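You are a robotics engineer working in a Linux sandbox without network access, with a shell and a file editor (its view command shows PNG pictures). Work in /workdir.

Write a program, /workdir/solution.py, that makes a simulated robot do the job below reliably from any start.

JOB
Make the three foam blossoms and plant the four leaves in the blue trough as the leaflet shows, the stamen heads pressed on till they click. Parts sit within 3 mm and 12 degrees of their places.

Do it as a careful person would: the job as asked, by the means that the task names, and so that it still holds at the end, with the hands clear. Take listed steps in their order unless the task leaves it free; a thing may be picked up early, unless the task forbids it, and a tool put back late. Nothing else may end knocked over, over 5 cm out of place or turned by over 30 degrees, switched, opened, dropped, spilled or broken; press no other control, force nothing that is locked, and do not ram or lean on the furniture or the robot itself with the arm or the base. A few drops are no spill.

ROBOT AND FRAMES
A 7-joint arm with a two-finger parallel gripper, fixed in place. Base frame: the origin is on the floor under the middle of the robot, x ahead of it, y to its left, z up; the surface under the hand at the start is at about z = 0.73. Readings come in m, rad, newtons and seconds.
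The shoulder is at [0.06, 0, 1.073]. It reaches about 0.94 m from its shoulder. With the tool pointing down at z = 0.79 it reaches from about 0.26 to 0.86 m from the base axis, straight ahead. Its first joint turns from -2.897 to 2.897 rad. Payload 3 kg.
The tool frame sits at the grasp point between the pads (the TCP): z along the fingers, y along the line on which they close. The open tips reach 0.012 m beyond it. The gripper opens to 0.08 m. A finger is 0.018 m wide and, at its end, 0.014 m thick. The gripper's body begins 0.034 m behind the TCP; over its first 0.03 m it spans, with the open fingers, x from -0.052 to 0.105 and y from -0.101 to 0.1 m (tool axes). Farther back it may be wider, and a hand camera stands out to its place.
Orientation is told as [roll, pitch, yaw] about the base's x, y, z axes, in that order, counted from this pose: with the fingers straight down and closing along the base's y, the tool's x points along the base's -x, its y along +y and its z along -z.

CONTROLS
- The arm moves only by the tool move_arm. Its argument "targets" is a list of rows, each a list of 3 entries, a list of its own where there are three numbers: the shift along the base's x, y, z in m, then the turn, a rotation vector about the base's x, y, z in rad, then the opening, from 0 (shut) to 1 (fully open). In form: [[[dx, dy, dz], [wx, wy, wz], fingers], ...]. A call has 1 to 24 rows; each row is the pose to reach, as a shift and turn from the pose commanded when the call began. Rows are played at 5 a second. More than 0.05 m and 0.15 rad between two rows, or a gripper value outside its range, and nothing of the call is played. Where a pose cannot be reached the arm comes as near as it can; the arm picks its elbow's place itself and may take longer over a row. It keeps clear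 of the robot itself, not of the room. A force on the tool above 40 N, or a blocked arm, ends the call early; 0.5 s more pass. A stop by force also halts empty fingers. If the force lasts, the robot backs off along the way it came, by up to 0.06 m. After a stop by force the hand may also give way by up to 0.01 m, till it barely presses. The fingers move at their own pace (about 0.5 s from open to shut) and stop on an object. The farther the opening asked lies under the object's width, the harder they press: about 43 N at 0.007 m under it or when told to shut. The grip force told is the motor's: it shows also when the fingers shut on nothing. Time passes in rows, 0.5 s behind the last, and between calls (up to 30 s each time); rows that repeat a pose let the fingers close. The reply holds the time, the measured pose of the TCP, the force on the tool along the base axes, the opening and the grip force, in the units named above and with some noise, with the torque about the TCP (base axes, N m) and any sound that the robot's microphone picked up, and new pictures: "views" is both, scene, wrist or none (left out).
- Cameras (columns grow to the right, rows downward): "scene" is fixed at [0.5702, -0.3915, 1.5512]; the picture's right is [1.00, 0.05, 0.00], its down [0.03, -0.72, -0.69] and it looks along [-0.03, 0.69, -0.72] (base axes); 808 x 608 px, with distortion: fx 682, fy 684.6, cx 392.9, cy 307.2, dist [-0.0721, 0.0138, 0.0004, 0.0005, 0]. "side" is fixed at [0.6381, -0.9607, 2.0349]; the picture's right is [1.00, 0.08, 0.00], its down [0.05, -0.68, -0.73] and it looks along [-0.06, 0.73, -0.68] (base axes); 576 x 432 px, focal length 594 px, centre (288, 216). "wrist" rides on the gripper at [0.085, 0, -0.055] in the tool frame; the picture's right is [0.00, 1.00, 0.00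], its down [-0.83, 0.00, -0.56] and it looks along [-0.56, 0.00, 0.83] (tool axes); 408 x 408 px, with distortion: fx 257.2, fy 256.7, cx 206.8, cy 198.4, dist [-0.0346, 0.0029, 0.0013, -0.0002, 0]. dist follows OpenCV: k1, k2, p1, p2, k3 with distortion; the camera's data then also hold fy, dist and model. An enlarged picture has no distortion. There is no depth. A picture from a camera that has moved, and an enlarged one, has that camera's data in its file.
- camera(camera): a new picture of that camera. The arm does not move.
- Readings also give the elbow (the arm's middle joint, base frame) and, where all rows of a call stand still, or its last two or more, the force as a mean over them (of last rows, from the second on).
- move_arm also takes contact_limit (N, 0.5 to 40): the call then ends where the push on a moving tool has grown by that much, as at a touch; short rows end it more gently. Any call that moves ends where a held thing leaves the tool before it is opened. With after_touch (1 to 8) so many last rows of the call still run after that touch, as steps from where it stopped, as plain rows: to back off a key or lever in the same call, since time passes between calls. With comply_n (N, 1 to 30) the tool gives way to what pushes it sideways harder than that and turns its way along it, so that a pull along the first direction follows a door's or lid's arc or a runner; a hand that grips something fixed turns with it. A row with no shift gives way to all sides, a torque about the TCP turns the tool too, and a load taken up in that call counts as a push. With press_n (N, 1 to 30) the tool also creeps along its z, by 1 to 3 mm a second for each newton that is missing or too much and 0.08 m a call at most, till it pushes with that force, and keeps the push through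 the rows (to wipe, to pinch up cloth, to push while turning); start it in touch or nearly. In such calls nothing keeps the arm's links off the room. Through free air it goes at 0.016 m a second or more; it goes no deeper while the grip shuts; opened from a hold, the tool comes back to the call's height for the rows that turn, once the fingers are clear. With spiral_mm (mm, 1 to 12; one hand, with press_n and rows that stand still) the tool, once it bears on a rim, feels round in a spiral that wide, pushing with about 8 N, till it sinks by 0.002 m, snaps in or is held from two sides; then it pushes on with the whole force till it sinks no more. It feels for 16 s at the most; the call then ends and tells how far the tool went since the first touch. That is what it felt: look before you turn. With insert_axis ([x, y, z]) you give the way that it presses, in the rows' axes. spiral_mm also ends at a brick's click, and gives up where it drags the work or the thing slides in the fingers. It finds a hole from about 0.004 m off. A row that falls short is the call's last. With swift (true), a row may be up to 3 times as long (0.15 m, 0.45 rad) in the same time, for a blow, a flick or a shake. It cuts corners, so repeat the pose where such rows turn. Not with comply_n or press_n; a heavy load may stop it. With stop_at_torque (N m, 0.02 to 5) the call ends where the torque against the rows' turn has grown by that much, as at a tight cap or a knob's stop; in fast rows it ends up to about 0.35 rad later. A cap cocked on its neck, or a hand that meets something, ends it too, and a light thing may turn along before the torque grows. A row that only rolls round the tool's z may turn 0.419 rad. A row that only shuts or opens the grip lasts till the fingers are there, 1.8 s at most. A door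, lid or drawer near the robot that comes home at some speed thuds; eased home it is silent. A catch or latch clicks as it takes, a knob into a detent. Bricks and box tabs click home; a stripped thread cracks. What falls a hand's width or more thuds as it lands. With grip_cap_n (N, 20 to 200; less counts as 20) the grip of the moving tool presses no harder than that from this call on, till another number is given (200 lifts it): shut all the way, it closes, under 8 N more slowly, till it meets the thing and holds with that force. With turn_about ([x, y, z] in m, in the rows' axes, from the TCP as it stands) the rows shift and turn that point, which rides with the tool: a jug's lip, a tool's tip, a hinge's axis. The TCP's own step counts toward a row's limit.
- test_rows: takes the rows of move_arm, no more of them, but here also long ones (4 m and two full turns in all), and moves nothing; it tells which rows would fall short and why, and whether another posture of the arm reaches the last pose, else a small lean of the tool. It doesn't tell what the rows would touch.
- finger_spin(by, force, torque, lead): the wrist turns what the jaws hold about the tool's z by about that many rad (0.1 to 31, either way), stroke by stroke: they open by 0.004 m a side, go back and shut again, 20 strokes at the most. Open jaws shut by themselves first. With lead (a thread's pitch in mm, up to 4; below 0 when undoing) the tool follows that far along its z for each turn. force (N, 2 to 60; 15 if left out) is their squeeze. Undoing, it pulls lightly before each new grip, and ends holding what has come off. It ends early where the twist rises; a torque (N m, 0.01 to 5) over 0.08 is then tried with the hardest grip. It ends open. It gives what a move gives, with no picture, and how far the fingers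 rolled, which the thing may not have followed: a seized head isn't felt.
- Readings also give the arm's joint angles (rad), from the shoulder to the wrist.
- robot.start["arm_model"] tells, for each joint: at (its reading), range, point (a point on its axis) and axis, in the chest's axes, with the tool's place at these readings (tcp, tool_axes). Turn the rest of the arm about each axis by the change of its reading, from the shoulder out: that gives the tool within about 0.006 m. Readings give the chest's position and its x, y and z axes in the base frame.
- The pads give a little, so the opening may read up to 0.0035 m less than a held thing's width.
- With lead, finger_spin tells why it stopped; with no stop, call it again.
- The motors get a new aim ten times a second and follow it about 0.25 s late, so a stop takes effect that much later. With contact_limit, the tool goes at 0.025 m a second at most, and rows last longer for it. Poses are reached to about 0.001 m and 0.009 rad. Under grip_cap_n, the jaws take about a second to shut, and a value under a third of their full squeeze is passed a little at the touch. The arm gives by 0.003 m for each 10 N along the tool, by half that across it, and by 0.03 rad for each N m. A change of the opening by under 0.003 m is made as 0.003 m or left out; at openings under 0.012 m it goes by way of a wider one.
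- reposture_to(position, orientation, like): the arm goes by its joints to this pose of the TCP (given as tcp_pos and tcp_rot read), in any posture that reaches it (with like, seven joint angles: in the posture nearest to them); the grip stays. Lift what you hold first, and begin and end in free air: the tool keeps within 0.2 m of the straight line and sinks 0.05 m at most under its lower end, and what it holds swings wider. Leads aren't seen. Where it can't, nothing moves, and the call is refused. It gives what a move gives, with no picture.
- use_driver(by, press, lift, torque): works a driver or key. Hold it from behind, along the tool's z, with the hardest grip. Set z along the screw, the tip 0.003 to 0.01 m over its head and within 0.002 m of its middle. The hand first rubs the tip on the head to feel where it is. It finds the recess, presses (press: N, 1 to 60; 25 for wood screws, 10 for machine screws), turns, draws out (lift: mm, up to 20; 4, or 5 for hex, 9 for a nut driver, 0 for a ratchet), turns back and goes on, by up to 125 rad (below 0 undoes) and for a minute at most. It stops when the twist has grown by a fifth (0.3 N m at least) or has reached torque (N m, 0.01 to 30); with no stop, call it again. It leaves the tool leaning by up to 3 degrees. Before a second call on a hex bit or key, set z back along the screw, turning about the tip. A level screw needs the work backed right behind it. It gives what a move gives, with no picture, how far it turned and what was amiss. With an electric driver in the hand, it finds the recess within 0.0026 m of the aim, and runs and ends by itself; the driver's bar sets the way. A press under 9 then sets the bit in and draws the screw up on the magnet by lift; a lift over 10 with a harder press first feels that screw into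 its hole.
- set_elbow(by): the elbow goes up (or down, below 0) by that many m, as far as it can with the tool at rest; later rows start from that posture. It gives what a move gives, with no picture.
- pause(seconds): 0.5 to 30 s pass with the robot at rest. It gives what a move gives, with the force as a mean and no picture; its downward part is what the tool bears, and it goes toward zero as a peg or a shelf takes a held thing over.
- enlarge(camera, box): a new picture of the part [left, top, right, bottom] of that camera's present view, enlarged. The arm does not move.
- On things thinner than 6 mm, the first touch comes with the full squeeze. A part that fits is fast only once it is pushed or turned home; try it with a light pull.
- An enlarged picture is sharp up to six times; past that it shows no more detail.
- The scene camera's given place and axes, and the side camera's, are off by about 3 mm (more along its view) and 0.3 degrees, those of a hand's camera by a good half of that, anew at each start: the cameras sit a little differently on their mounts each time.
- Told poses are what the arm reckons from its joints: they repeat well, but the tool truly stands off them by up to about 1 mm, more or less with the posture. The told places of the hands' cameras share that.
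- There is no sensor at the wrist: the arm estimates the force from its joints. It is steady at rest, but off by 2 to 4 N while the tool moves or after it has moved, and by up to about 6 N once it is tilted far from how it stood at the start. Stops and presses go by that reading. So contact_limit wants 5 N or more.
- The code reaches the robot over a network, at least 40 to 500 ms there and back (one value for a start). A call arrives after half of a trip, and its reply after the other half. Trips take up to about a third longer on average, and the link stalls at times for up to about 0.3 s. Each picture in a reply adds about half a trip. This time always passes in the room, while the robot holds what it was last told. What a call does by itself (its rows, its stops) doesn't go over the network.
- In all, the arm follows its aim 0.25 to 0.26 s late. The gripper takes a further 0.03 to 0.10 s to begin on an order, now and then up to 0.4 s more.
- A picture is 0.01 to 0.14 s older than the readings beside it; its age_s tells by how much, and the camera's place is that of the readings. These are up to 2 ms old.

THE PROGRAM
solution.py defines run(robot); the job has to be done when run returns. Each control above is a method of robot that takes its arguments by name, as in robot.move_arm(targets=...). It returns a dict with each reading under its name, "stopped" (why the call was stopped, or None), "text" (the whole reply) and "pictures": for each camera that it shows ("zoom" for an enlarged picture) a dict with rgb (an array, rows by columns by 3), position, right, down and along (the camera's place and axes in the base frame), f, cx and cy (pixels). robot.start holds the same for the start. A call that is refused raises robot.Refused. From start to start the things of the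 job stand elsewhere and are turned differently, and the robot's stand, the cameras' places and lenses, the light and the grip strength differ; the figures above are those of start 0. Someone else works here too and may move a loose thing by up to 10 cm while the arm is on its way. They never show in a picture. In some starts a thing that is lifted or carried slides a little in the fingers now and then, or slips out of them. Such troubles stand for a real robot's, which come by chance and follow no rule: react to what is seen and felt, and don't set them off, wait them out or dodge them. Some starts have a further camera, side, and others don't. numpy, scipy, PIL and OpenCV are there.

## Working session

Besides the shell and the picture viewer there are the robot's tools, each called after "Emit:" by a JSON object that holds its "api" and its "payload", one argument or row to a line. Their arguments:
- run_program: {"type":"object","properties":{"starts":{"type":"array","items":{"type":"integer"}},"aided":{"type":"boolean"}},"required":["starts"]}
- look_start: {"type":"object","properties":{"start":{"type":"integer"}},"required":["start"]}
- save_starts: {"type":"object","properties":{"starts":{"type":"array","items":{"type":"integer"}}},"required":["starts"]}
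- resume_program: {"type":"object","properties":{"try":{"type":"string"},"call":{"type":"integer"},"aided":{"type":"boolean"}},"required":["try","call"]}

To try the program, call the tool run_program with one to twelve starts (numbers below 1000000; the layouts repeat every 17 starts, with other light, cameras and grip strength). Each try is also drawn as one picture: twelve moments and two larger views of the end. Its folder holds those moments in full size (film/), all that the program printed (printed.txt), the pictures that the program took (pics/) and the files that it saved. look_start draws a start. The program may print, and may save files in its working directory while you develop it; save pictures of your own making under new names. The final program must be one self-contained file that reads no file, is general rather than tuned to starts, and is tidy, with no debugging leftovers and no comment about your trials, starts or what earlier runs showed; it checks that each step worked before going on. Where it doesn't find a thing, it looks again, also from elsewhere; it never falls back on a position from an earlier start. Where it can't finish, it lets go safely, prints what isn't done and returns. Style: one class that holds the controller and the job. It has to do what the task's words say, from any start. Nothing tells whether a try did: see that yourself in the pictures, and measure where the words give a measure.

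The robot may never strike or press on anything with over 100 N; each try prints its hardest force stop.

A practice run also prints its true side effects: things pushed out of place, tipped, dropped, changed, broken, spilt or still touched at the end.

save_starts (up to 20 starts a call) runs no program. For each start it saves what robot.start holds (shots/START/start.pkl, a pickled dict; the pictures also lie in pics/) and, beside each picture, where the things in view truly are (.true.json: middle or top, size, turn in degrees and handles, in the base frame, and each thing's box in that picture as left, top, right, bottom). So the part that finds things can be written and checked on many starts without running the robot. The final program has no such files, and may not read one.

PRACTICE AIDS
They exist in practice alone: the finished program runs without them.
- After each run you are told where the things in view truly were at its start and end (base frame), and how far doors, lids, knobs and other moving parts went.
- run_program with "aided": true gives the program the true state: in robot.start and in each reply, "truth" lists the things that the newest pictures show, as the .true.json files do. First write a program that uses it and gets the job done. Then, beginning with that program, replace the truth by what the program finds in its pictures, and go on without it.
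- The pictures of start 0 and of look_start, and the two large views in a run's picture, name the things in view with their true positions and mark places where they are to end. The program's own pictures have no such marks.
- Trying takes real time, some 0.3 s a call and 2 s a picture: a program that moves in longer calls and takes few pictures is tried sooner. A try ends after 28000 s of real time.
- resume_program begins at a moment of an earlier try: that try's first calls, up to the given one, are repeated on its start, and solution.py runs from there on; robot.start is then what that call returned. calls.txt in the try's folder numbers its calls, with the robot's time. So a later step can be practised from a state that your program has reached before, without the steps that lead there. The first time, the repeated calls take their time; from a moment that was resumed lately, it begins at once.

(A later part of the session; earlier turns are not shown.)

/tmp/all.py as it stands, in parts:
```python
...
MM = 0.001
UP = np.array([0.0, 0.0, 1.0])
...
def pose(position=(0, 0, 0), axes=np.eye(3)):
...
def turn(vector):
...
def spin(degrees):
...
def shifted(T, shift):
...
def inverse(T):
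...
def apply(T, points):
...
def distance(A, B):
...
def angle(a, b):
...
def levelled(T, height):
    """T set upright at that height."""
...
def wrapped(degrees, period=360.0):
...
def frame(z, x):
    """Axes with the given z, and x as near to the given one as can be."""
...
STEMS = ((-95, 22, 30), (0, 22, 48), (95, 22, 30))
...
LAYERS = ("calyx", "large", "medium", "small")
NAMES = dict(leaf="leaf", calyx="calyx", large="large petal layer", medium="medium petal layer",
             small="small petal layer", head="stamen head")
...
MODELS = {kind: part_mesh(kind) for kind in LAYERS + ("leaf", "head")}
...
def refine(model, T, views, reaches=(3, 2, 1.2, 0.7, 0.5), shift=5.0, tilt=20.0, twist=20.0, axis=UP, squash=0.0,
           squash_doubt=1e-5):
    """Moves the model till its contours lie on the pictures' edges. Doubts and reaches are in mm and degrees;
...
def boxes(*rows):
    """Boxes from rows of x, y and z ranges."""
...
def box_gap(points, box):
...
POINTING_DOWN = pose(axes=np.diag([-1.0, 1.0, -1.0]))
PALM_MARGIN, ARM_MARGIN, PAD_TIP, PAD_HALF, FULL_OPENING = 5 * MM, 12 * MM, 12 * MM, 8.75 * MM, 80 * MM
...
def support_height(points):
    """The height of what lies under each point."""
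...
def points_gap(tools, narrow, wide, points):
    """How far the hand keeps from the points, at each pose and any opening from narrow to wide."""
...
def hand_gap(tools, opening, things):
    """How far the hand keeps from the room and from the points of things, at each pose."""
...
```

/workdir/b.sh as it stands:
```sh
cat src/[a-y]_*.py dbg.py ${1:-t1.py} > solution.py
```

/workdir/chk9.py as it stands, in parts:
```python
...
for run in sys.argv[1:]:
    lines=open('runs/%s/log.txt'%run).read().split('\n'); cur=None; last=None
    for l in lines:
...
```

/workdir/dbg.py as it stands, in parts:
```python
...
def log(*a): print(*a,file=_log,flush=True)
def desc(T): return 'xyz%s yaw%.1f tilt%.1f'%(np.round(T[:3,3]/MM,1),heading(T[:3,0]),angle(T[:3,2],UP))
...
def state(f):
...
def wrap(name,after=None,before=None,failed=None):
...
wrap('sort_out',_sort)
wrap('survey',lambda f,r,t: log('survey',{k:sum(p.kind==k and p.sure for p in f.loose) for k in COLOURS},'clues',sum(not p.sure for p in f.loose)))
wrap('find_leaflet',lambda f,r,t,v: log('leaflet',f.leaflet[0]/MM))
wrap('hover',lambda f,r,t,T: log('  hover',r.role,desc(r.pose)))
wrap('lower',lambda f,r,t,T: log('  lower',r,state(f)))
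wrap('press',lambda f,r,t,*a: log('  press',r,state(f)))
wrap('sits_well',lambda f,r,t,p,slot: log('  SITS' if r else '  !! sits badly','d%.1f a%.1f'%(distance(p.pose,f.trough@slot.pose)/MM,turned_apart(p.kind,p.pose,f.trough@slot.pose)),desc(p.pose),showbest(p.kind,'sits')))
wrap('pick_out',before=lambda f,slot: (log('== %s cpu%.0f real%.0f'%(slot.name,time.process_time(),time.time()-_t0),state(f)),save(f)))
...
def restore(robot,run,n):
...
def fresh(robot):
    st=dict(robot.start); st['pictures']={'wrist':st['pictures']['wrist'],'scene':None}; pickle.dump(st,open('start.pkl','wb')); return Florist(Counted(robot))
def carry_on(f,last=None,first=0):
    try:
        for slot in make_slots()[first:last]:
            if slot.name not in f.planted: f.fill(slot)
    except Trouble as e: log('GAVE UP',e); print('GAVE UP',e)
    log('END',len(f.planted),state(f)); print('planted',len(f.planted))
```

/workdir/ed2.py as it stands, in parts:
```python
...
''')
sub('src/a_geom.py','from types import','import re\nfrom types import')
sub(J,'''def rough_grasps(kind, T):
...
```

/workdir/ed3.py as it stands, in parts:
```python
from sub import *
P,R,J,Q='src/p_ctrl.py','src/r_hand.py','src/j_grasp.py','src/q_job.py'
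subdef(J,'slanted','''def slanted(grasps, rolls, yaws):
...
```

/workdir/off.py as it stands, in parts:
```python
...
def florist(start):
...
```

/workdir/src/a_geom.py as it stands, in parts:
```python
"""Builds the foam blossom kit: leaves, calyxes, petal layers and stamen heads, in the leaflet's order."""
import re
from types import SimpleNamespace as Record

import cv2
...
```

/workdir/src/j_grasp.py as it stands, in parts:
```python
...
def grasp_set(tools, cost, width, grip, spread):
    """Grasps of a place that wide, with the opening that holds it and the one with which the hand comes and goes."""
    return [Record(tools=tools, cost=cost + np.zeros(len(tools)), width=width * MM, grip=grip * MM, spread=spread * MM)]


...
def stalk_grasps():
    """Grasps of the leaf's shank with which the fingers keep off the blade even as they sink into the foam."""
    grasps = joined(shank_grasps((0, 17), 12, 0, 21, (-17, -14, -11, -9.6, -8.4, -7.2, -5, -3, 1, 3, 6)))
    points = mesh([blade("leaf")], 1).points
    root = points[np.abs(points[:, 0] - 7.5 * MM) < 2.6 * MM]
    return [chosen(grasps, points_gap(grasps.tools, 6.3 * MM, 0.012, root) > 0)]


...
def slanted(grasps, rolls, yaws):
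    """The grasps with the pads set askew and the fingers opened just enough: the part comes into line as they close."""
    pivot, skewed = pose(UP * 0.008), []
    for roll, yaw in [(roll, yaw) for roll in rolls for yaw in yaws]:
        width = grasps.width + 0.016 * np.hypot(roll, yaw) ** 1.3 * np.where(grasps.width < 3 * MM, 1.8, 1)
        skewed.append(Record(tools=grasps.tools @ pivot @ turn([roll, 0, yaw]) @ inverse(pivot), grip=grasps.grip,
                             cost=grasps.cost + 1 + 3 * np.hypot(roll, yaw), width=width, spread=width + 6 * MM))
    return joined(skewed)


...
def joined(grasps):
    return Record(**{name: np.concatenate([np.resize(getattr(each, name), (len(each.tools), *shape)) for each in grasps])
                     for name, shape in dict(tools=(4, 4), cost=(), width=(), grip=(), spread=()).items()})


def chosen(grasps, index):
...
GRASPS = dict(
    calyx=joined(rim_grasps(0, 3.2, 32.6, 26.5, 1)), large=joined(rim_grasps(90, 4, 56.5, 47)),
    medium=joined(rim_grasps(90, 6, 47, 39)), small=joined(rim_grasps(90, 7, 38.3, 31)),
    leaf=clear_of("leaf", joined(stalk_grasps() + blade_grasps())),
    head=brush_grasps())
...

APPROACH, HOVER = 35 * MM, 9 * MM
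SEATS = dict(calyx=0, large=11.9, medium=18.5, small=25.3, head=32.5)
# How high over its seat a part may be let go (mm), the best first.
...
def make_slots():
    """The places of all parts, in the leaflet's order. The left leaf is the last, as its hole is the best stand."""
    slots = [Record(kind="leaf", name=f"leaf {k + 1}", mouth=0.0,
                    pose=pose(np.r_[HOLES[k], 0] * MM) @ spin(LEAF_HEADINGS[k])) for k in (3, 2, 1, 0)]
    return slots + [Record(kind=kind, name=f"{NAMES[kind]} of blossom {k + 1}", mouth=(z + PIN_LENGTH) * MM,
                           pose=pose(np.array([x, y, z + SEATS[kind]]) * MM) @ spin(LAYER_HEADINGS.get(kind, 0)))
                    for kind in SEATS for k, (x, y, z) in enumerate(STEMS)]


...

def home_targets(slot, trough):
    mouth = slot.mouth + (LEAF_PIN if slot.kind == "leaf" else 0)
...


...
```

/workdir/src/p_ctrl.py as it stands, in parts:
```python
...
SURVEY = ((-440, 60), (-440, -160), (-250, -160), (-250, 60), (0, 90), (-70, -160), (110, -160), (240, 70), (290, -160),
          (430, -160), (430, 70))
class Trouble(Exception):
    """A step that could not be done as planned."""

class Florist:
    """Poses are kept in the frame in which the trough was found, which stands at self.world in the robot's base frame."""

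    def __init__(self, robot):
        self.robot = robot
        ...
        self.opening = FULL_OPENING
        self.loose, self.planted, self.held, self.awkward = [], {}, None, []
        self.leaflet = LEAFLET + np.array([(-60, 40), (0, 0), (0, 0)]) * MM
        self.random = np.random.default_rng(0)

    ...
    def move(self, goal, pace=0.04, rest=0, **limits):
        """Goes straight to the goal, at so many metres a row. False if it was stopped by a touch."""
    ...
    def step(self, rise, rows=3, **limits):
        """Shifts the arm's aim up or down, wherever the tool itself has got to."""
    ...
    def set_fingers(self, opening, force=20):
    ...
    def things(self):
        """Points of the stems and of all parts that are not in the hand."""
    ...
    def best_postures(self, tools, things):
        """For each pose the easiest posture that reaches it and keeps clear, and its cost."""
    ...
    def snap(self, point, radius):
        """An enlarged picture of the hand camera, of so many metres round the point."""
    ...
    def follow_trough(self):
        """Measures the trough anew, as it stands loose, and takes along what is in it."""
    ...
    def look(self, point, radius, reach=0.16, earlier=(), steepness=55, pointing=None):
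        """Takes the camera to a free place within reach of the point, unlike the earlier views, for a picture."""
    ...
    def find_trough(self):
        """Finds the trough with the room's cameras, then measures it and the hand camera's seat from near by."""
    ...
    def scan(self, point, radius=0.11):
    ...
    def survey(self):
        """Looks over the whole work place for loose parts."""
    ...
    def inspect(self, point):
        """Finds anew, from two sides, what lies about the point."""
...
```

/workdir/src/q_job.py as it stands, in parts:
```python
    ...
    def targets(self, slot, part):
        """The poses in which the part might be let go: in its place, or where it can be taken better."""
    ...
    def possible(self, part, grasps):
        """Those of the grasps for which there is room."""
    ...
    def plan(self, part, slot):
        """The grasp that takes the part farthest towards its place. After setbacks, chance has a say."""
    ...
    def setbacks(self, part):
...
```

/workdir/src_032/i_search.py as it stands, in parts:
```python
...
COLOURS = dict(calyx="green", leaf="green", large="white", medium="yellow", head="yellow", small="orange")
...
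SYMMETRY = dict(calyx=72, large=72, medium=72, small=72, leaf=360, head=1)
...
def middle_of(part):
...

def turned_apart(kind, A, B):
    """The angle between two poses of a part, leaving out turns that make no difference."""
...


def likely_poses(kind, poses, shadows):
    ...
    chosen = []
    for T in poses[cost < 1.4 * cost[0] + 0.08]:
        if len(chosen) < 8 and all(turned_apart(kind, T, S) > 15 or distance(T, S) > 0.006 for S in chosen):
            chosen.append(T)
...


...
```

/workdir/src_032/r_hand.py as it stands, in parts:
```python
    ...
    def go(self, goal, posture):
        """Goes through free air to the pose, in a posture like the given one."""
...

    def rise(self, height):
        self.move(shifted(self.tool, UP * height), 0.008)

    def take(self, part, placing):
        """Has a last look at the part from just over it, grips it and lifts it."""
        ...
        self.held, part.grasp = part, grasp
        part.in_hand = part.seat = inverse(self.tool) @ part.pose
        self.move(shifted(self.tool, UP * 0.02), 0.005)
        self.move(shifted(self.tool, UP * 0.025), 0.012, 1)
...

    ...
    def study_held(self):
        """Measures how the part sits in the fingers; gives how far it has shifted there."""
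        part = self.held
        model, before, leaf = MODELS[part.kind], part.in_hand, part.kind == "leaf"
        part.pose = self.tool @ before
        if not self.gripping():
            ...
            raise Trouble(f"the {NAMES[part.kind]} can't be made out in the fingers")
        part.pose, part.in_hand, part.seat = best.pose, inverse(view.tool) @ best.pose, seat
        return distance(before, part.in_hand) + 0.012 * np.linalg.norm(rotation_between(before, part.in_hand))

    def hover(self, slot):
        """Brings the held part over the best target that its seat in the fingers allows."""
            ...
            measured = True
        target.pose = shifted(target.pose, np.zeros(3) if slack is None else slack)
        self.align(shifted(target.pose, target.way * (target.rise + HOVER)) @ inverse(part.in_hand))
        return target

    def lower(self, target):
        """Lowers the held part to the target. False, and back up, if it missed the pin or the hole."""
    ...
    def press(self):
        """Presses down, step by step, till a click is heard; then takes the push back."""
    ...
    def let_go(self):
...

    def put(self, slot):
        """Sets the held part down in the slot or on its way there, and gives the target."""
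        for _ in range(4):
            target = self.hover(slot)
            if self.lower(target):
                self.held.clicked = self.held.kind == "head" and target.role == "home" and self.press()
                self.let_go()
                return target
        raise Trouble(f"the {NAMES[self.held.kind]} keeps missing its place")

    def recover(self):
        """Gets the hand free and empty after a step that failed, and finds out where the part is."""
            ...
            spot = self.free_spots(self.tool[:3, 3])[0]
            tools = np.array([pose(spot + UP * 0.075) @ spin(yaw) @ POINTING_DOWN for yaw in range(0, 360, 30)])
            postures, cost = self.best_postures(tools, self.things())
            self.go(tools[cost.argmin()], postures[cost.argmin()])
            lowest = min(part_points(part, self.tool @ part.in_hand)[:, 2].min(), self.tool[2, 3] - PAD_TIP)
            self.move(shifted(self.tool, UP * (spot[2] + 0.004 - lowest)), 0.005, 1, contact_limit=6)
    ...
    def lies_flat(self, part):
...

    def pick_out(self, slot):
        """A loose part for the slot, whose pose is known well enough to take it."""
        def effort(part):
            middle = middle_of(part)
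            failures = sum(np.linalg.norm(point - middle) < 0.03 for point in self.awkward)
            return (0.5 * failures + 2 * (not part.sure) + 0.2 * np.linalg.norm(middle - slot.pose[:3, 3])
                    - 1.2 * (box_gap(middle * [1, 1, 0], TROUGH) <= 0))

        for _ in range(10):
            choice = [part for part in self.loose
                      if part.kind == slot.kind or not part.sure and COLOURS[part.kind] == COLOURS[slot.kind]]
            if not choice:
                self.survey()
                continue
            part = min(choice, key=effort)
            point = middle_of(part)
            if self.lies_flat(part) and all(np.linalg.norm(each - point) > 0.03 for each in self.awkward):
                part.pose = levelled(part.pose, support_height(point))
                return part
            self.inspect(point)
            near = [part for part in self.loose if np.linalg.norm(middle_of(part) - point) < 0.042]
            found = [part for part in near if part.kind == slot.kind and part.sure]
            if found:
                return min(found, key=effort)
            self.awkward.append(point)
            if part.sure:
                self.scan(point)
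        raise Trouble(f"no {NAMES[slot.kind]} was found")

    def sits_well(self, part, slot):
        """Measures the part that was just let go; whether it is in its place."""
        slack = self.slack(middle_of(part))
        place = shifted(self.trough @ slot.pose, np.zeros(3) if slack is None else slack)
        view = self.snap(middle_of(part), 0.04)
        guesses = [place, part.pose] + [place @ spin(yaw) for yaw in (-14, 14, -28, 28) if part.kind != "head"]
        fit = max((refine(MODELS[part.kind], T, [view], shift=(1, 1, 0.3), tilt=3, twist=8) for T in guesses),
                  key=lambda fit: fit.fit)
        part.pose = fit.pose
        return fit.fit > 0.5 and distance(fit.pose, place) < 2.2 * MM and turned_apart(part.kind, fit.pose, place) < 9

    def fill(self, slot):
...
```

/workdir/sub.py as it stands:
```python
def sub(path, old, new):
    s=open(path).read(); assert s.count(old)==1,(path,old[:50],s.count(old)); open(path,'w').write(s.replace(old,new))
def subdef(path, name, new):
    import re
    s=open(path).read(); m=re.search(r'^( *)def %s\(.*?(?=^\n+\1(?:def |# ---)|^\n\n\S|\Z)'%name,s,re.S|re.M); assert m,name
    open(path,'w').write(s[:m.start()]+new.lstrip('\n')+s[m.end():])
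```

```bash
cd /workdir && cat > ed4.py <<'E'
from sub import *
P,R,J,Q='src/p_ctrl.py','src/r_hand.py','src/j_grasp.py','src/q_job.py'
sub(J,'''    return [Record(tools=tools, cost=cost + np.zeros(len(tools)), width=width * MM, grip=grip * MM, spread=spread * MM)]''',
'''    return [Record(tools=tools, cost=cost + np.zeros(len(tools)), width=width * MM, grip=grip * MM, spread=spread * MM,
                   askew=np.eye(4))]''')
sub(J,'dict(tools=(4, 4), cost=(), width=(), grip=(), spread=())','dict(tools=(4, 4), askew=(4, 4), cost=(), width=(), grip=(), spread=())')
sub(J,'''        skewed.append(Record(tools=grasps.tools @ pivot @ turn([roll, 0, yaw]) @ inverse(pivot), grip=grasps.grip,
                             cost=grasps.cost + 1 + 3 * np.hypot(roll, yaw), width=width, spread=width + 6 * MM))''',
'''        askew = pivot @ turn([roll, 0, yaw]) @ inverse(pivot)
        skewed.append(Record(tools=grasps.tools @ askew, askew=askew, grip=grasps.grip, width=width, spread=width + 6 * MM,
                             cost=grasps.cost + 1 + 3 * np.hypot(roll, yaw)))''')
sub(J,'''APPROACH, HOVER = 35 * MM, 9 * MM
''','''APPROACH, HOVER, HEAD_HEIGHT = 35 * MM, 9 * MM, 24.7 * MM
LANE = boxes((-150, 150, 50, 160, -60, 100))[0]
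# Where to try for a hole or a pin, one after another: along the camera's sight and across it.
TRIES = np.array([(0, 0), (1, 0), (0.3, 1.3), (0.3, -1.3), (-1.3, 0), (2.3, 0)]) * MM
''')
sub(J,'''def home_targets(''','''def is_at(kind, T, place):
    """Whether a part is near enough to its place; a stamen head may still be waiting to be pressed on."""
    tilt, twist = tilt_and_twist(kind, T, place)
    return distance(T, place) < (3.2 if kind == "head" else 2.2) * MM and np.hypot(tilt, 1.3 * twist) < 10.5


def home_targets(''')
subdef('src/i_search.py','turned_apart','''def tilt_and_twist(kind, A, B):
    """The angles between two poses of a part, leaving out turns that make no difference."""
    between = inverse(A) @ B
    twist = np.degrees(np.arctan2(between[1, 0] - between[0, 1], between[0, 0] + between[1, 1]))
    return angle(A[:3, 2], B[:3, 2]), abs(wrapped(twist, SYMMETRY[kind]))
''')
sub('src/i_search.py','turned_apart(kind, T, S) > 15','max(tilt_and_twist(kind, T, S)) > 15')
sub(R,'''        part.in_hand = part.seat = inverse(self.tool) @ part.pose
''','''        part.in_hand = part.seat = grasp.askew @ inverse(self.tool) @ part.pose
''')
sub(R,'''        part.pose, part.in_hand, part.seat = best.pose, inverse(view.tool) @ best.pose, seat
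''','''        part.in_hand, part.seat = inverse(view.tool) @ best.pose, seat
        if leaf and part.grasp.grip == 0 and self.reply["grip_width"] > 4 * MM and abs(part.in_hand[1, 2]) < 0.12:
            part.in_hand = pose(part.in_hand[:3, 3] * [1, 0, 1], frame(part.in_hand[:3, 2] * [1, 0, 1], part.in_hand[:3, 0]))
        part.pose = view.tool @ part.in_hand
''')
sub(R,'def hover(self, slot):','def hover(self, slot, aside):')
sub(R,'''        target.pose = shifted(target.pose, np.zeros(3) if slack is None else slack)
''','''        aside = frame(target.way, (self.tool @ self.camera)[:3, 2])[:, :2] @ aside
        target.pose = shifted(target.pose, (0 if slack is None else slack) - aside)
''')
subdef(R,'press','''    def press(self, slot):
        """Presses on the stamen head with the tips of the shut fingers, step by step, till it clicks."""
        self.set_fingers(0)
        top = (self.trough @ slot.pose)[:3, 3] + UP * (HEAD_HEIGHT + PAD_TIP)
        self.come_over(top + UP * 0.015)
        self.move(shifted(self.tool, top + UP * 0.005 - self.tool[:3, 3]), 0.005, 2)
        clicks, idle, steps = self.clicks, self.reply["wrist_force"][2], 0
        while (self.clicks == clicks and steps < 13 and self.reply["wrist_force"][2] - idle < 30
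               and self.tool[2, 3] > top[2] - 0.006 and not self.reply["stopped"]):
            self.step(-2 * MM)
            steps += 1
        self.step(steps * 2 * MM + 0.015)
''')
sub(R,'''    def rise(self, height):''','''    def come_over(self, point):
        """Brings the tool to the point, pointing down."""
        tools = np.array([pose(point) @ spin(yaw) @ POINTING_DOWN for yaw in range(0, 360, 30)])
        postures, cost = self.best_postures(tools, self.things())
        cost += 9 * (hand_gap(tools, self.opening, self.things()) < 0)
        self.go(tools[cost.argmin()], postures[cost.argmin()])

    def rise(self, height):''')
subdef(R,'put','''    def put(self, slot):
        """Sets the held part down in the slot or on its way there, and gives the target."""
        for aside in TRIES:
            target = self.hover(slot, aside)
            if self.lower(target):
                self.let_go()
                return target
        raise Trouble(f"the {NAMES[self.held.kind]} keeps missing its place")
''')
sub(R,'''            tools = np.array([pose(spot + UP * 0.075) @ spin(yaw) @ POINTING_DOWN for yaw in range(0, 360, 30)])
            postures, cost = self.best_postures(tools, self.things())
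            self.go(tools[cost.argmin()], postures[cost.argmin()])
''','''            self.come_over(spot + UP * 0.075)
''')
s=open(R).read(); s=s[:s.index('    def pick_out(')]+'''    def pick_out(self, slot):
        """A loose part for the slot, whose pose is known well enough to take it; first those in the way."""
        def effort(part):
            middle = middle_of(part)
            in_the_way = 20 * (box_gap(middle * [1, 1, 0], TROUGH) <= 0) + 2 * (box_gap(middle, LANE) < 0)
            return (0.5 * self.setbacks(part) + 0.2 * np.linalg.norm(middle - slot.pose[:3, 3])
                    + (-in_the_way if part.sure else 2))

        searches = 0
        for _ in range(12):
            choice = [part for part in self.loose if part.kind == slot.kind and part.sure
                      or not part.sure and COLOURS[part.kind] == COLOURS[slot.kind] and self.setbacks(part) < 3 + searches]
            if not choice:
                if searches == 2:
                    break
                searches += 1
                self.search()
                continue
            part = min(choice, key=effort)
            point = middle_of(part)
            if self.lies_flat(part) and not self.setbacks(part):
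                part.pose = levelled(part.pose, support_height(point))
                return part
            self.inspect(point)
            near = [part for part in self.loose if np.linalg.norm(middle_of(part) - point) < 0.042]
            found = [part for part in near if part.kind == slot.kind and part.sure]
            if found:
                return min(found, key=effort)
            self.awkward.append(point)
            if part.sure:
                self.scan(point)
        raise Missing(f"no {NAMES[slot.kind]} was found")

    def sits_well(self, part, slot, from_here=True):
        """Measures a part that was let go, if need be from two sides; whether it is in its place."""
        views, middle = [], apply(self.trough @ slot.pose, MODELS[part.kind].middle)
        for here in (from_here, False):
            views.append(self.snap(middle, 0.04) if here else self.look(middle, 0.04, 0.14, views, 60))
            slack = self.slack(middle)
            if slack is None and not here:
                self.follow_trough()
                return self.sits_well(part, slot, False) if from_here else False
            place = shifted(self.trough @ slot.pose, np.zeros(3) if slack is None else slack)
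            guesses = [place, part.pose] + [place @ spin(yaw) for yaw in (-14, 14, -28, 28) if part.kind != "head"]
            fit = max((refine(MODELS[part.kind], T, views[-1:], shift=(1, 1, 0.3), tilt=3, twist=8) for T in guesses),
                      key=lambda fit: fit.fit)
            if fit.fit > 0.5:
                part.pose = fit.pose
                if is_at(part.kind, fit.pose, place):
                    return True
        return False

    def plant(self, part, slot):
        self.loose = [other for other in self.loose if other is not part]
        self.planted[slot.name] = part

    def attempt(self, slot):
        """Takes a part as far towards the slot as one grasp allows."""
        point, clicks = None, self.clicks
        try:
            self.recover()
            part = self.pick_out(slot)
            point = middle_of(part)
            if slot.name and is_at(part.kind, part.pose, self.trough @ slot.pose):
                return self.plant(part, slot)
            self.take(part, self.plan(part, slot))
            if self.put(slot).role == "home" and (part.kind == "head" and self.clicks > clicks or self.sits_well(part, slot)):
                self.plant(part, slot)
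        except (Trouble, self.robot.Refused):
            self.awkward += [point] * (point is not None)
            self.upset = True

    def fill(self, slot):
        """Brings a part to the slot, by way of other places where that takes a new grasp, and presses a head on."""
        clicks = self.clicks
        for _ in range(20):
            if slot.name not in self.planted:
                self.attempt(slot)
        if slot.name not in self.planted:
            raise Trouble(f"the {slot.name} could not be put in place")
        for _ in range(3):
            if slot.kind == "head" and self.clicks == clicks:
                self.press(slot)
        if slot.kind == "head" and self.clicks == clicks:
            self.review([slot])
            print(f"The {slot.name} did not click.")

    def review(self, slots):
        """Looks whether the parts are still in their places; those that aren't count as loose again."""
        for slot in slots:
            if not self.sits_well(self.planted[slot.name], slot, False):
                self.loose.append(self.planted.pop(slot.name))

    def clear_lane(self):
        """Fetches the parts from behind the trough while the stems are bare, as the blossoms would bar the way."""
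        for _ in range(8):
            behind = [part for part in self.loose if part.sure and part.kind != "calyx" and box_gap(middle_of(part), LANE) < 0]
            if behind:
                self.attempt(Record(kind=behind[0].kind, name=None, pose=behind[0].pose))

    def complete(self, kind):
        """Does one step of the leaflet, and makes good what has come out of place by its end."""
        slots = [slot for slot in make_slots() if slot.kind == kind]
        for _ in range(4):
            for slot in slots:
                if slot.name not in self.planted:
                    self.fill(slot)
            if kind != "head":
                self.review(slots)
            if all(slot.name in self.planted for slot in slots):
                return
        raise Trouble(f"a {NAMES[kind]} does not stay in place")

    def build(self):
        try:
            self.find_trough()
            self.survey()
            self.complete("leaf")
            self.clear_lane()
            for kind in (*LAYERS, "head", "leaf"):
                self.complete(kind)
        except (Trouble, Missing, self.robot.Refused) as trouble:
            print(f"Stopped: {trouble}.")
        self.withdraw()
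        undone = [slot.name for slot in make_slots() if slot.name not in self.planted]
        print("Not done: " + ", ".join(undone) if undone else "All parts are in place.")

    def withdraw(self):
        """Lays down what is still held, and takes the hand clear."""
        try:
            self.recover()
        except (Trouble, self.robot.Refused):
            self.set_fingers(0.05)
        self.step(0.04)
'''
open(R,'w').write(s)
sub(R,'''        part = self.held
        self.rise(0.03)
''','''        if not self.upset:
            return
        part, self.upset = self.held, False
        self.step(0.03, 4)
''')
sub(R,'''            self.upset = True
''','''            self.upset = True
''')
sub(R,'''    def rise(self, height):
        self.move(shifted(self.tool, UP * height), 0.008)

''','')
sub(P,'''        self.loose, self.planted, self.held, self.awkward = [], {}, None, []
''','''        self.loose, self.planted, self.held, self.awkward, self.upset = [], {}, None, [], False
''')
sub(P,'''class Florist:''','''class Missing(Exception):
    """A part that is nowhere to be seen."""


class Florist:''')
subdef(P,'survey','''    def survey(self, scatter=0.0):
        """Looks over the whole work place for loose parts."""
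        self.loose = []
        for x, y in SURVEY + self.random.normal(size=(len(SURVEY), 2)) * scatter:
            self.scan(np.array([x, y, -35]) * MM, 0)

    def search(self):
        """Looks everywhere again, from other places, and also round the stems."""
        self.survey(25)
        for x, y, _ in STEMS:
            self.inspect(apply(self.trough, np.array([x, y, 20]) * MM))
''')
E
python ed4.py && sed -n '/def recover/,/the job/p' src/r_hand.py
```

```text
    def recover(self):
        """Gets the hand free and empty after a step that failed, and finds out where the part is."""
        if not self.upset:
            return
        part, self.upset = self.held, False
        self.step(0.03, 4)
        if part and self.gripping():
            spot = self.free_spots(self.tool[:3, 3])[0]
            self.come_over(spot + UP * 0.075)
            lowest = min(part_points(part, self.tool @ part.in_hand)[:, 2].min(), self.tool[2, 3] - PAD_TIP)
            self.move(shifted(self.tool, UP * (spot[2] + 0.004 - lowest)), 0.005, 1, contact_limit=6)
            self.let_go()
            self.scan(spot)
        elif part:
            self.held = None
            self.set_fingers(0.05)
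            known = sum(other.kind == part.kind and other.sure for other in self.loose)
            self.scan(middle_of(part) * [1, 1, 0] + UP * MAT[2, 1])
            if sum(other.kind == part.kind and other.sure for other in self.loose) <= known:
                self.survey()

    # ------------------------------------------------------------ the job
```

```bash
cd /workdir && cat > ed5.py <<'E'
from sub import *
P,R,J,Q='src/p_ctrl.py','src/r_hand.py','src/j_grasp.py','src/q_job.py'
sub(R,'''        if not self.upset:
            return
        part, self.upset = self.held, False
''','''        part = self.held
''')
sub(R,'self.set_fingers(0.05)\n            known','self.set_fingers(part.grasp.spread + 0.01)\n            known')
s=open(R).read(); s=s[:s.index('    def plant(')]+'''    def plant(self, part, slot):
        self.loose = [other for other in self.loose if other is not part]
        self.planted[slot.name], self.awkward = part, []

    def carry(self, slot):
        """Takes a part as far towards the slot as one grasp allows."""
        part, clicks = self.pick_out(slot), self.clicks
        if slot.name and is_at(part.kind, part.pose, self.trough @ slot.pose):
            return self.plant(part, slot)
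        try:
            placing = self.plan(part, slot)
        finally:
            self.awkward.append(middle_of(part))
        self.take(part, placing)
        if self.put(slot).role == "home" and (part.kind == "head" and self.clicks > clicks or self.sits_well(part, slot)):
            self.plant(part, slot)

    def review(self, slot):
        """Looks whether a part is still in its place; if it isn't, it counts as loose again."""
        if not self.sits_well(self.planted[slot.name], slot, False):
            self.loose.append(self.planted.pop(slot.name))

    def attempt(self, step, slot):
        """Tries a step. Where it fails, the hand is got free for the next."""
        for action in (lambda: step(slot), self.recover, self.recover, self.recover):
            try:
                return action()
            except (Trouble, self.robot.Refused) as trouble:
                self.last_trouble = trouble
        raise self.last_trouble

    def fill(self, slot):
        """Brings a part to the slot, by way of other places where that takes a new grasp, and presses a head on."""
        clicks = self.clicks
        for _ in range(20):
            if slot.name not in self.planted:
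                self.attempt(self.carry, slot)
        if slot.name not in self.planted:
            raise Trouble(f"the {slot.name} could not be put in place")
        for step in (self.press, self.press, self.press, self.review):
            if slot.kind == "head" and self.clicks == clicks:
                self.attempt(step, slot)
        if slot.kind == "head" and self.clicks == clicks and slot.name in self.planted:
            print(f"No click was heard from the {slot.name}.")

    def clear_lane(self):
        """Fetches the parts from behind the trough while the stems are bare, as the blossoms would bar the way."""
        for _ in range(8):
            behind = [part for part in self.loose if part.sure and part.kind != "calyx" and box_gap(middle_of(part), LANE) < 0]
            if behind:
                self.attempt(self.carry, Record(kind=behind[0].kind, name=None, pose=behind[0].pose))

    def complete(self, kind):
        """Does one step of the leaflet, and makes good what has come out of place by its end."""
        slots = [slot for slot in make_slots() if slot.kind == kind]
        for _ in range(4):
            for slot in slots:
                if slot.name not in self.planted:
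                    self.fill(slot)
            for slot in slots if kind != "head" else []:
                self.attempt(self.review, slot)
            if all(slot.name in self.planted for slot in slots):
                return
        raise Trouble(f"a {NAMES[kind]} does not stay in place")

    def build(self):
        try:
            self.find_trough()
            self.survey()
            self.complete("leaf")
            self.clear_lane()
            for kind in (*LAYERS, "head", "leaf"):
                self.complete(kind)
        except (Trouble, Missing, self.robot.Refused) as trouble:
            print(f"Stopped: {trouble}.")
        if self.held:
            self.move(shifted(self.tool, -UP * 0.25), 0.005, contact_limit=6)
            self.set_fingers(self.held.grasp.spread)
        self.step(0.04)
        undone = [slot.name for slot in make_slots() if slot.name not in self.planted]
        print("Not done: " + ", ".join(undone) if undone else "All parts are in place.")
'''
s=s.replace('''        for action in (lambda: step(slot), self.recover, self.recover, self.recover):
            try:
                return action()
            except (Trouble, self.robot.Refused) as trouble:
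                self.last_trouble = trouble
        raise self.last_trouble
''','''        for action in (lambda: step(slot), self.recover, self.recover):
            with suppress(Trouble, self.robot.Refused):
                return action()
        return self.recover()
''').replace('''            self.move(shifted(self.tool, -UP * 0.25), 0.005, contact_limit=6)
''','''            with suppress(Trouble):
                self.move(shifted(self.tool, UP * (BENCH[2, 1] - self.tool[2, 3])), 0.005, contact_limit=6)
''')
open(R,'w').write(s)
sub('src/a_geom.py','import re\n','import re\nfrom contextlib import suppress\n')
sub(P,'self.awkward, self.upset = [], {}, None, [], False','self.awkward = [], {}, None, []')
D='dbg.py'
sub(D,"""wrap('hover',lambda f,r,t,T: log('  hover',r.role,desc(r.pose)))""","""wrap('hover',lambda f,r,t,*a: log('  hover',r.role,desc(r.pose)))""")
sub(D,"""wrap('press',lambda f,r,t,*a: log('  press',r,state(f)))""","""wrap('press',lambda f,r,t,*a: log('  press',f.clicks,state(f)))
wrap('review',before=lambda f,slot: log(' review',slot.name,'#%d'%f.robot.n))
wrap('go'); wrap('put'); wrap('carry'); wrap('look')""")
sub(D,"""wrap('sits_well',lambda f,r,t,p,slot: log('  SITS' if r else '  !! sits badly','d%.1f a%.1f'%(distance(p.pose,f.trough@slot.pose)/MM,turned_apart(p.kind,p.pose,f.trough@slot.pose))""","""wrap('sits_well',lambda f,r,t,p,slot,*a: log('  SITS' if r else '  !! sits badly','d%.1f a%.1f/%.1f'%(distance(p.pose,f.trough@slot.pose)/MM,*tilt_and_twist(p.kind,p.pose,f.trough@slot.pose))""")
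sub(D,"wrap('survey',lambda f,r,t: log","wrap('survey',lambda f,r,t,*a: log")
subdef(D,'carry_on','''def carry_on(f,kinds=("leaf","lane",*LAYERS,"head","leaf")):
    try:
        for kind in kinds: f.clear_lane() if kind=="lane" else f.complete(kind)
    except (Trouble,Missing) as e: log('GAVE UP',e); print('GAVE UP',e)
    f.step(.04)
    log('END',len(f.planted),state(f)); print('planted',len(f.planted))
''')
E
python ed5.py && cat > ev.sh <<'E'
# events per slot: ev.sh RUN
python3 - "$@" <<'P'
import sys,re
for run in sys.argv[1:]:
    out=[];cur=None;rev=False
    for l in open('runs/%s/log.txt'%run):
        if l.startswith('=='):
            n=re.sub(r' cpu.*','',l[3:].strip()); n=n.replace(' petal layer','').replace(' of blossom ','').replace('stamen ','').replace(' ',''); rev=False
            if n!=cur: out.append(' '+n[:2]+n[-1]+'#'+re.search(r'#(\d+)',l)[1]+':'); cur=n
            else: out.append(',')
        elif l.startswith(' review'): rev=True
        elif l.startswith(' plan'): out.append({'home':'H','stand':'S','rest':'R'}[re.search(r'-> (\w+)',l)[1]])
        elif 'hover' in l and '!!' not in l: out.append(l.split()[1][0])
        elif 'lower False' in l: out.append('m')
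        elif l.startswith('  press'): out.append('P')
        elif 'snap' in l: out.append('!')
        elif 'SITS' in l:
            d,t,w=map(float,re.search(r'd([\d.]+) a([\d.]+)/([\d.]+)',l).groups())
            out.append(('.' if rev else '=')+('%.1f/%.0f/%.0f'%(d,t,w) if d>2 or t>7.5 or w>4 else ''))
        elif 'sits badly' in l: out.append('(%sbad '%('rev ' if rev else '')+re.search(r' d([\d.]+ a[\d.]+/\d+)',l)[1]+')')
        elif '!!' in l: out.append('['+re.sub(r'the (leaf|calyx|stamen head|\w+ petal layer)','',' '.join(l.split('|')[0].split()[2:])).strip()[:16]+']')
        elif 'TROUGH' in l: out.append('T')
        elif 'thud' in l: out.append('*')
        elif 'REFUSED' in l: out.append('?')
        elif l.startswith('survey'): out.append('V')
        elif l.startswith('GAVE') or l.startswith('END'): out.append(' '+l.strip()[:14])
    s=''.join(out); s=re.sub(r' \w+#\d+:Hh=(P!|!P)?(?=[ .])',lambda m:' +',s)
    print(run,s)
P
E
cat > t1.py <<'E'
def run(robot):
    k=os.getcwd(); log(k)
    run,n={1:('032_start1',901),12:('032_start12',825),16:('032_start16',1478)}[int(open('/workdir/which').read())]
    f=restore(robot,run,n); carry_on(f,("head","leaf"))
E
echo 12 > which; sh b.sh && python -c "import solution" && rm -f log.txt
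```

```text
(no output)
```

```bash
cd /workdir && cat > off5.py <<'E'
from off import *
import resource
print('base',resource.getrusage(0).ru_maxrss//1024)
for s in (0,4,9):
    f=florist(s)
    for p in f.loose:
        if p.kind in('leaf','head'):
            t=time.time(); slot=[q for q in make_slots() if q.kind==p.kind][0]
            r=f.plan(p,slot); print(s,p.kind,len(f.possible(p,GRASPS[p.kind]).cost),len(f.targets(slot,p)),'%.1fs'%(time.time()-t),resource.getrusage(0).ru_maxrss//1024)
E
export OMP_NUM_THREADS=1 OPENBLAS_NUM_THREADS=1 && python off5.py; free -m; df -h /workdir | tail -1; du -sh runs
```

```text
base 364
0 leaf 3207 1031 9.1s 2279
0 leaf 231 1031 2.1s 2279
0 leaf 193 1031 1.6s 2279
0 leaf 14 1035 0.9s 2279
0 head 98 702 0.7s 2279
0 head 0 702 2.9s 2279
0 head 0 702 0.8s 2279
4 leaf 2464 1035 5.8s 2279
4 leaf 354 1035 2.0s 2279
4 leaf 159 1031 1.4s 2279
4 leaf 2 1031 0.7s 2279
4 head 35 702 0.8s 2279
4 head 16 702 0.6s 2279
4 head 270 702 1.1s 2279
9 leaf 3267 1035 8.4s 2330
9 leaf 93 1035 4.6s 2330
9 leaf 178 1035 1.4s 2330
9 leaf 49 1035 3.1s 2330
9 head 238 702 1.0s 2330
9 head 199 702 0.8s 2330
               total        used        free      shared  buff/cache   available
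Mem:            3984         357        3566          13         297        3627
Swap:              0           0           0
/dev/vda        252G  3.4G   78G   5% /
1.9G	runs
```

```bash
cd /workdir && python - <<'E'
from sub import *
sub('src/j_grasp.py','''    return [chosen(grasps, points_gap(grasps.tools, 6.3 * MM, 0.012, root) > 0)]''','''    gaps = [points_gap(tools, 6.3 * MM, 0.012, root) for tools in np.array_split(grasps.tools, 50)]
    return [chosen(grasps, np.concatenate(gaps) > 0)]''')
E
export OMP_NUM_THREADS=1 OPENBLAS_NUM_THREADS=1; python mem.py; python off5.py | tail -3; python off2.py 2 5 1 3,284,160 7,205,99 11,262,178
cat > t1.py <<'E'
def run(robot):
    f=fresh(robot); f.find_trough(); f.survey(); carry_on(f)
E
sh b.sh; python -c "import solution"; rm -f log.txt
```

```text
(21, 28) 0.0s "Builds the foam blossom kit: leaves, calyxes, petal layers 
(50, 50) 0.1s import cv2
(81, 81) 0.2s from scipy.ndimage import distance_transform_edt
(110, 112) 1.2s GRASPS = dict(calyx=joined(rim_grasps(0, 3.2, 32.6, 26.5, 1)
(110, 112)
9 leaf 49 1035 3.5s 154
9 head 238 702 0.9s 154
9 head 199 702 0.8s 154
3 leaf xyz[284. 160. -40.] yaw-157 tilt90 rest c30.0 th113 ln23 w14 g0 [32. 12. 20.] 1s
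7 leaf xyz[205.  99. -27.] yaw19 tilt44 rest c27.0 th41 ln5 w20 g0 [-9.  3. 20.] 1s
11 leaf xyz[262. 178. -39.] yaw-135 tilt90 rest c20.1 th105 ln17 w15 g0 [33. 12. 21.] 1s
```

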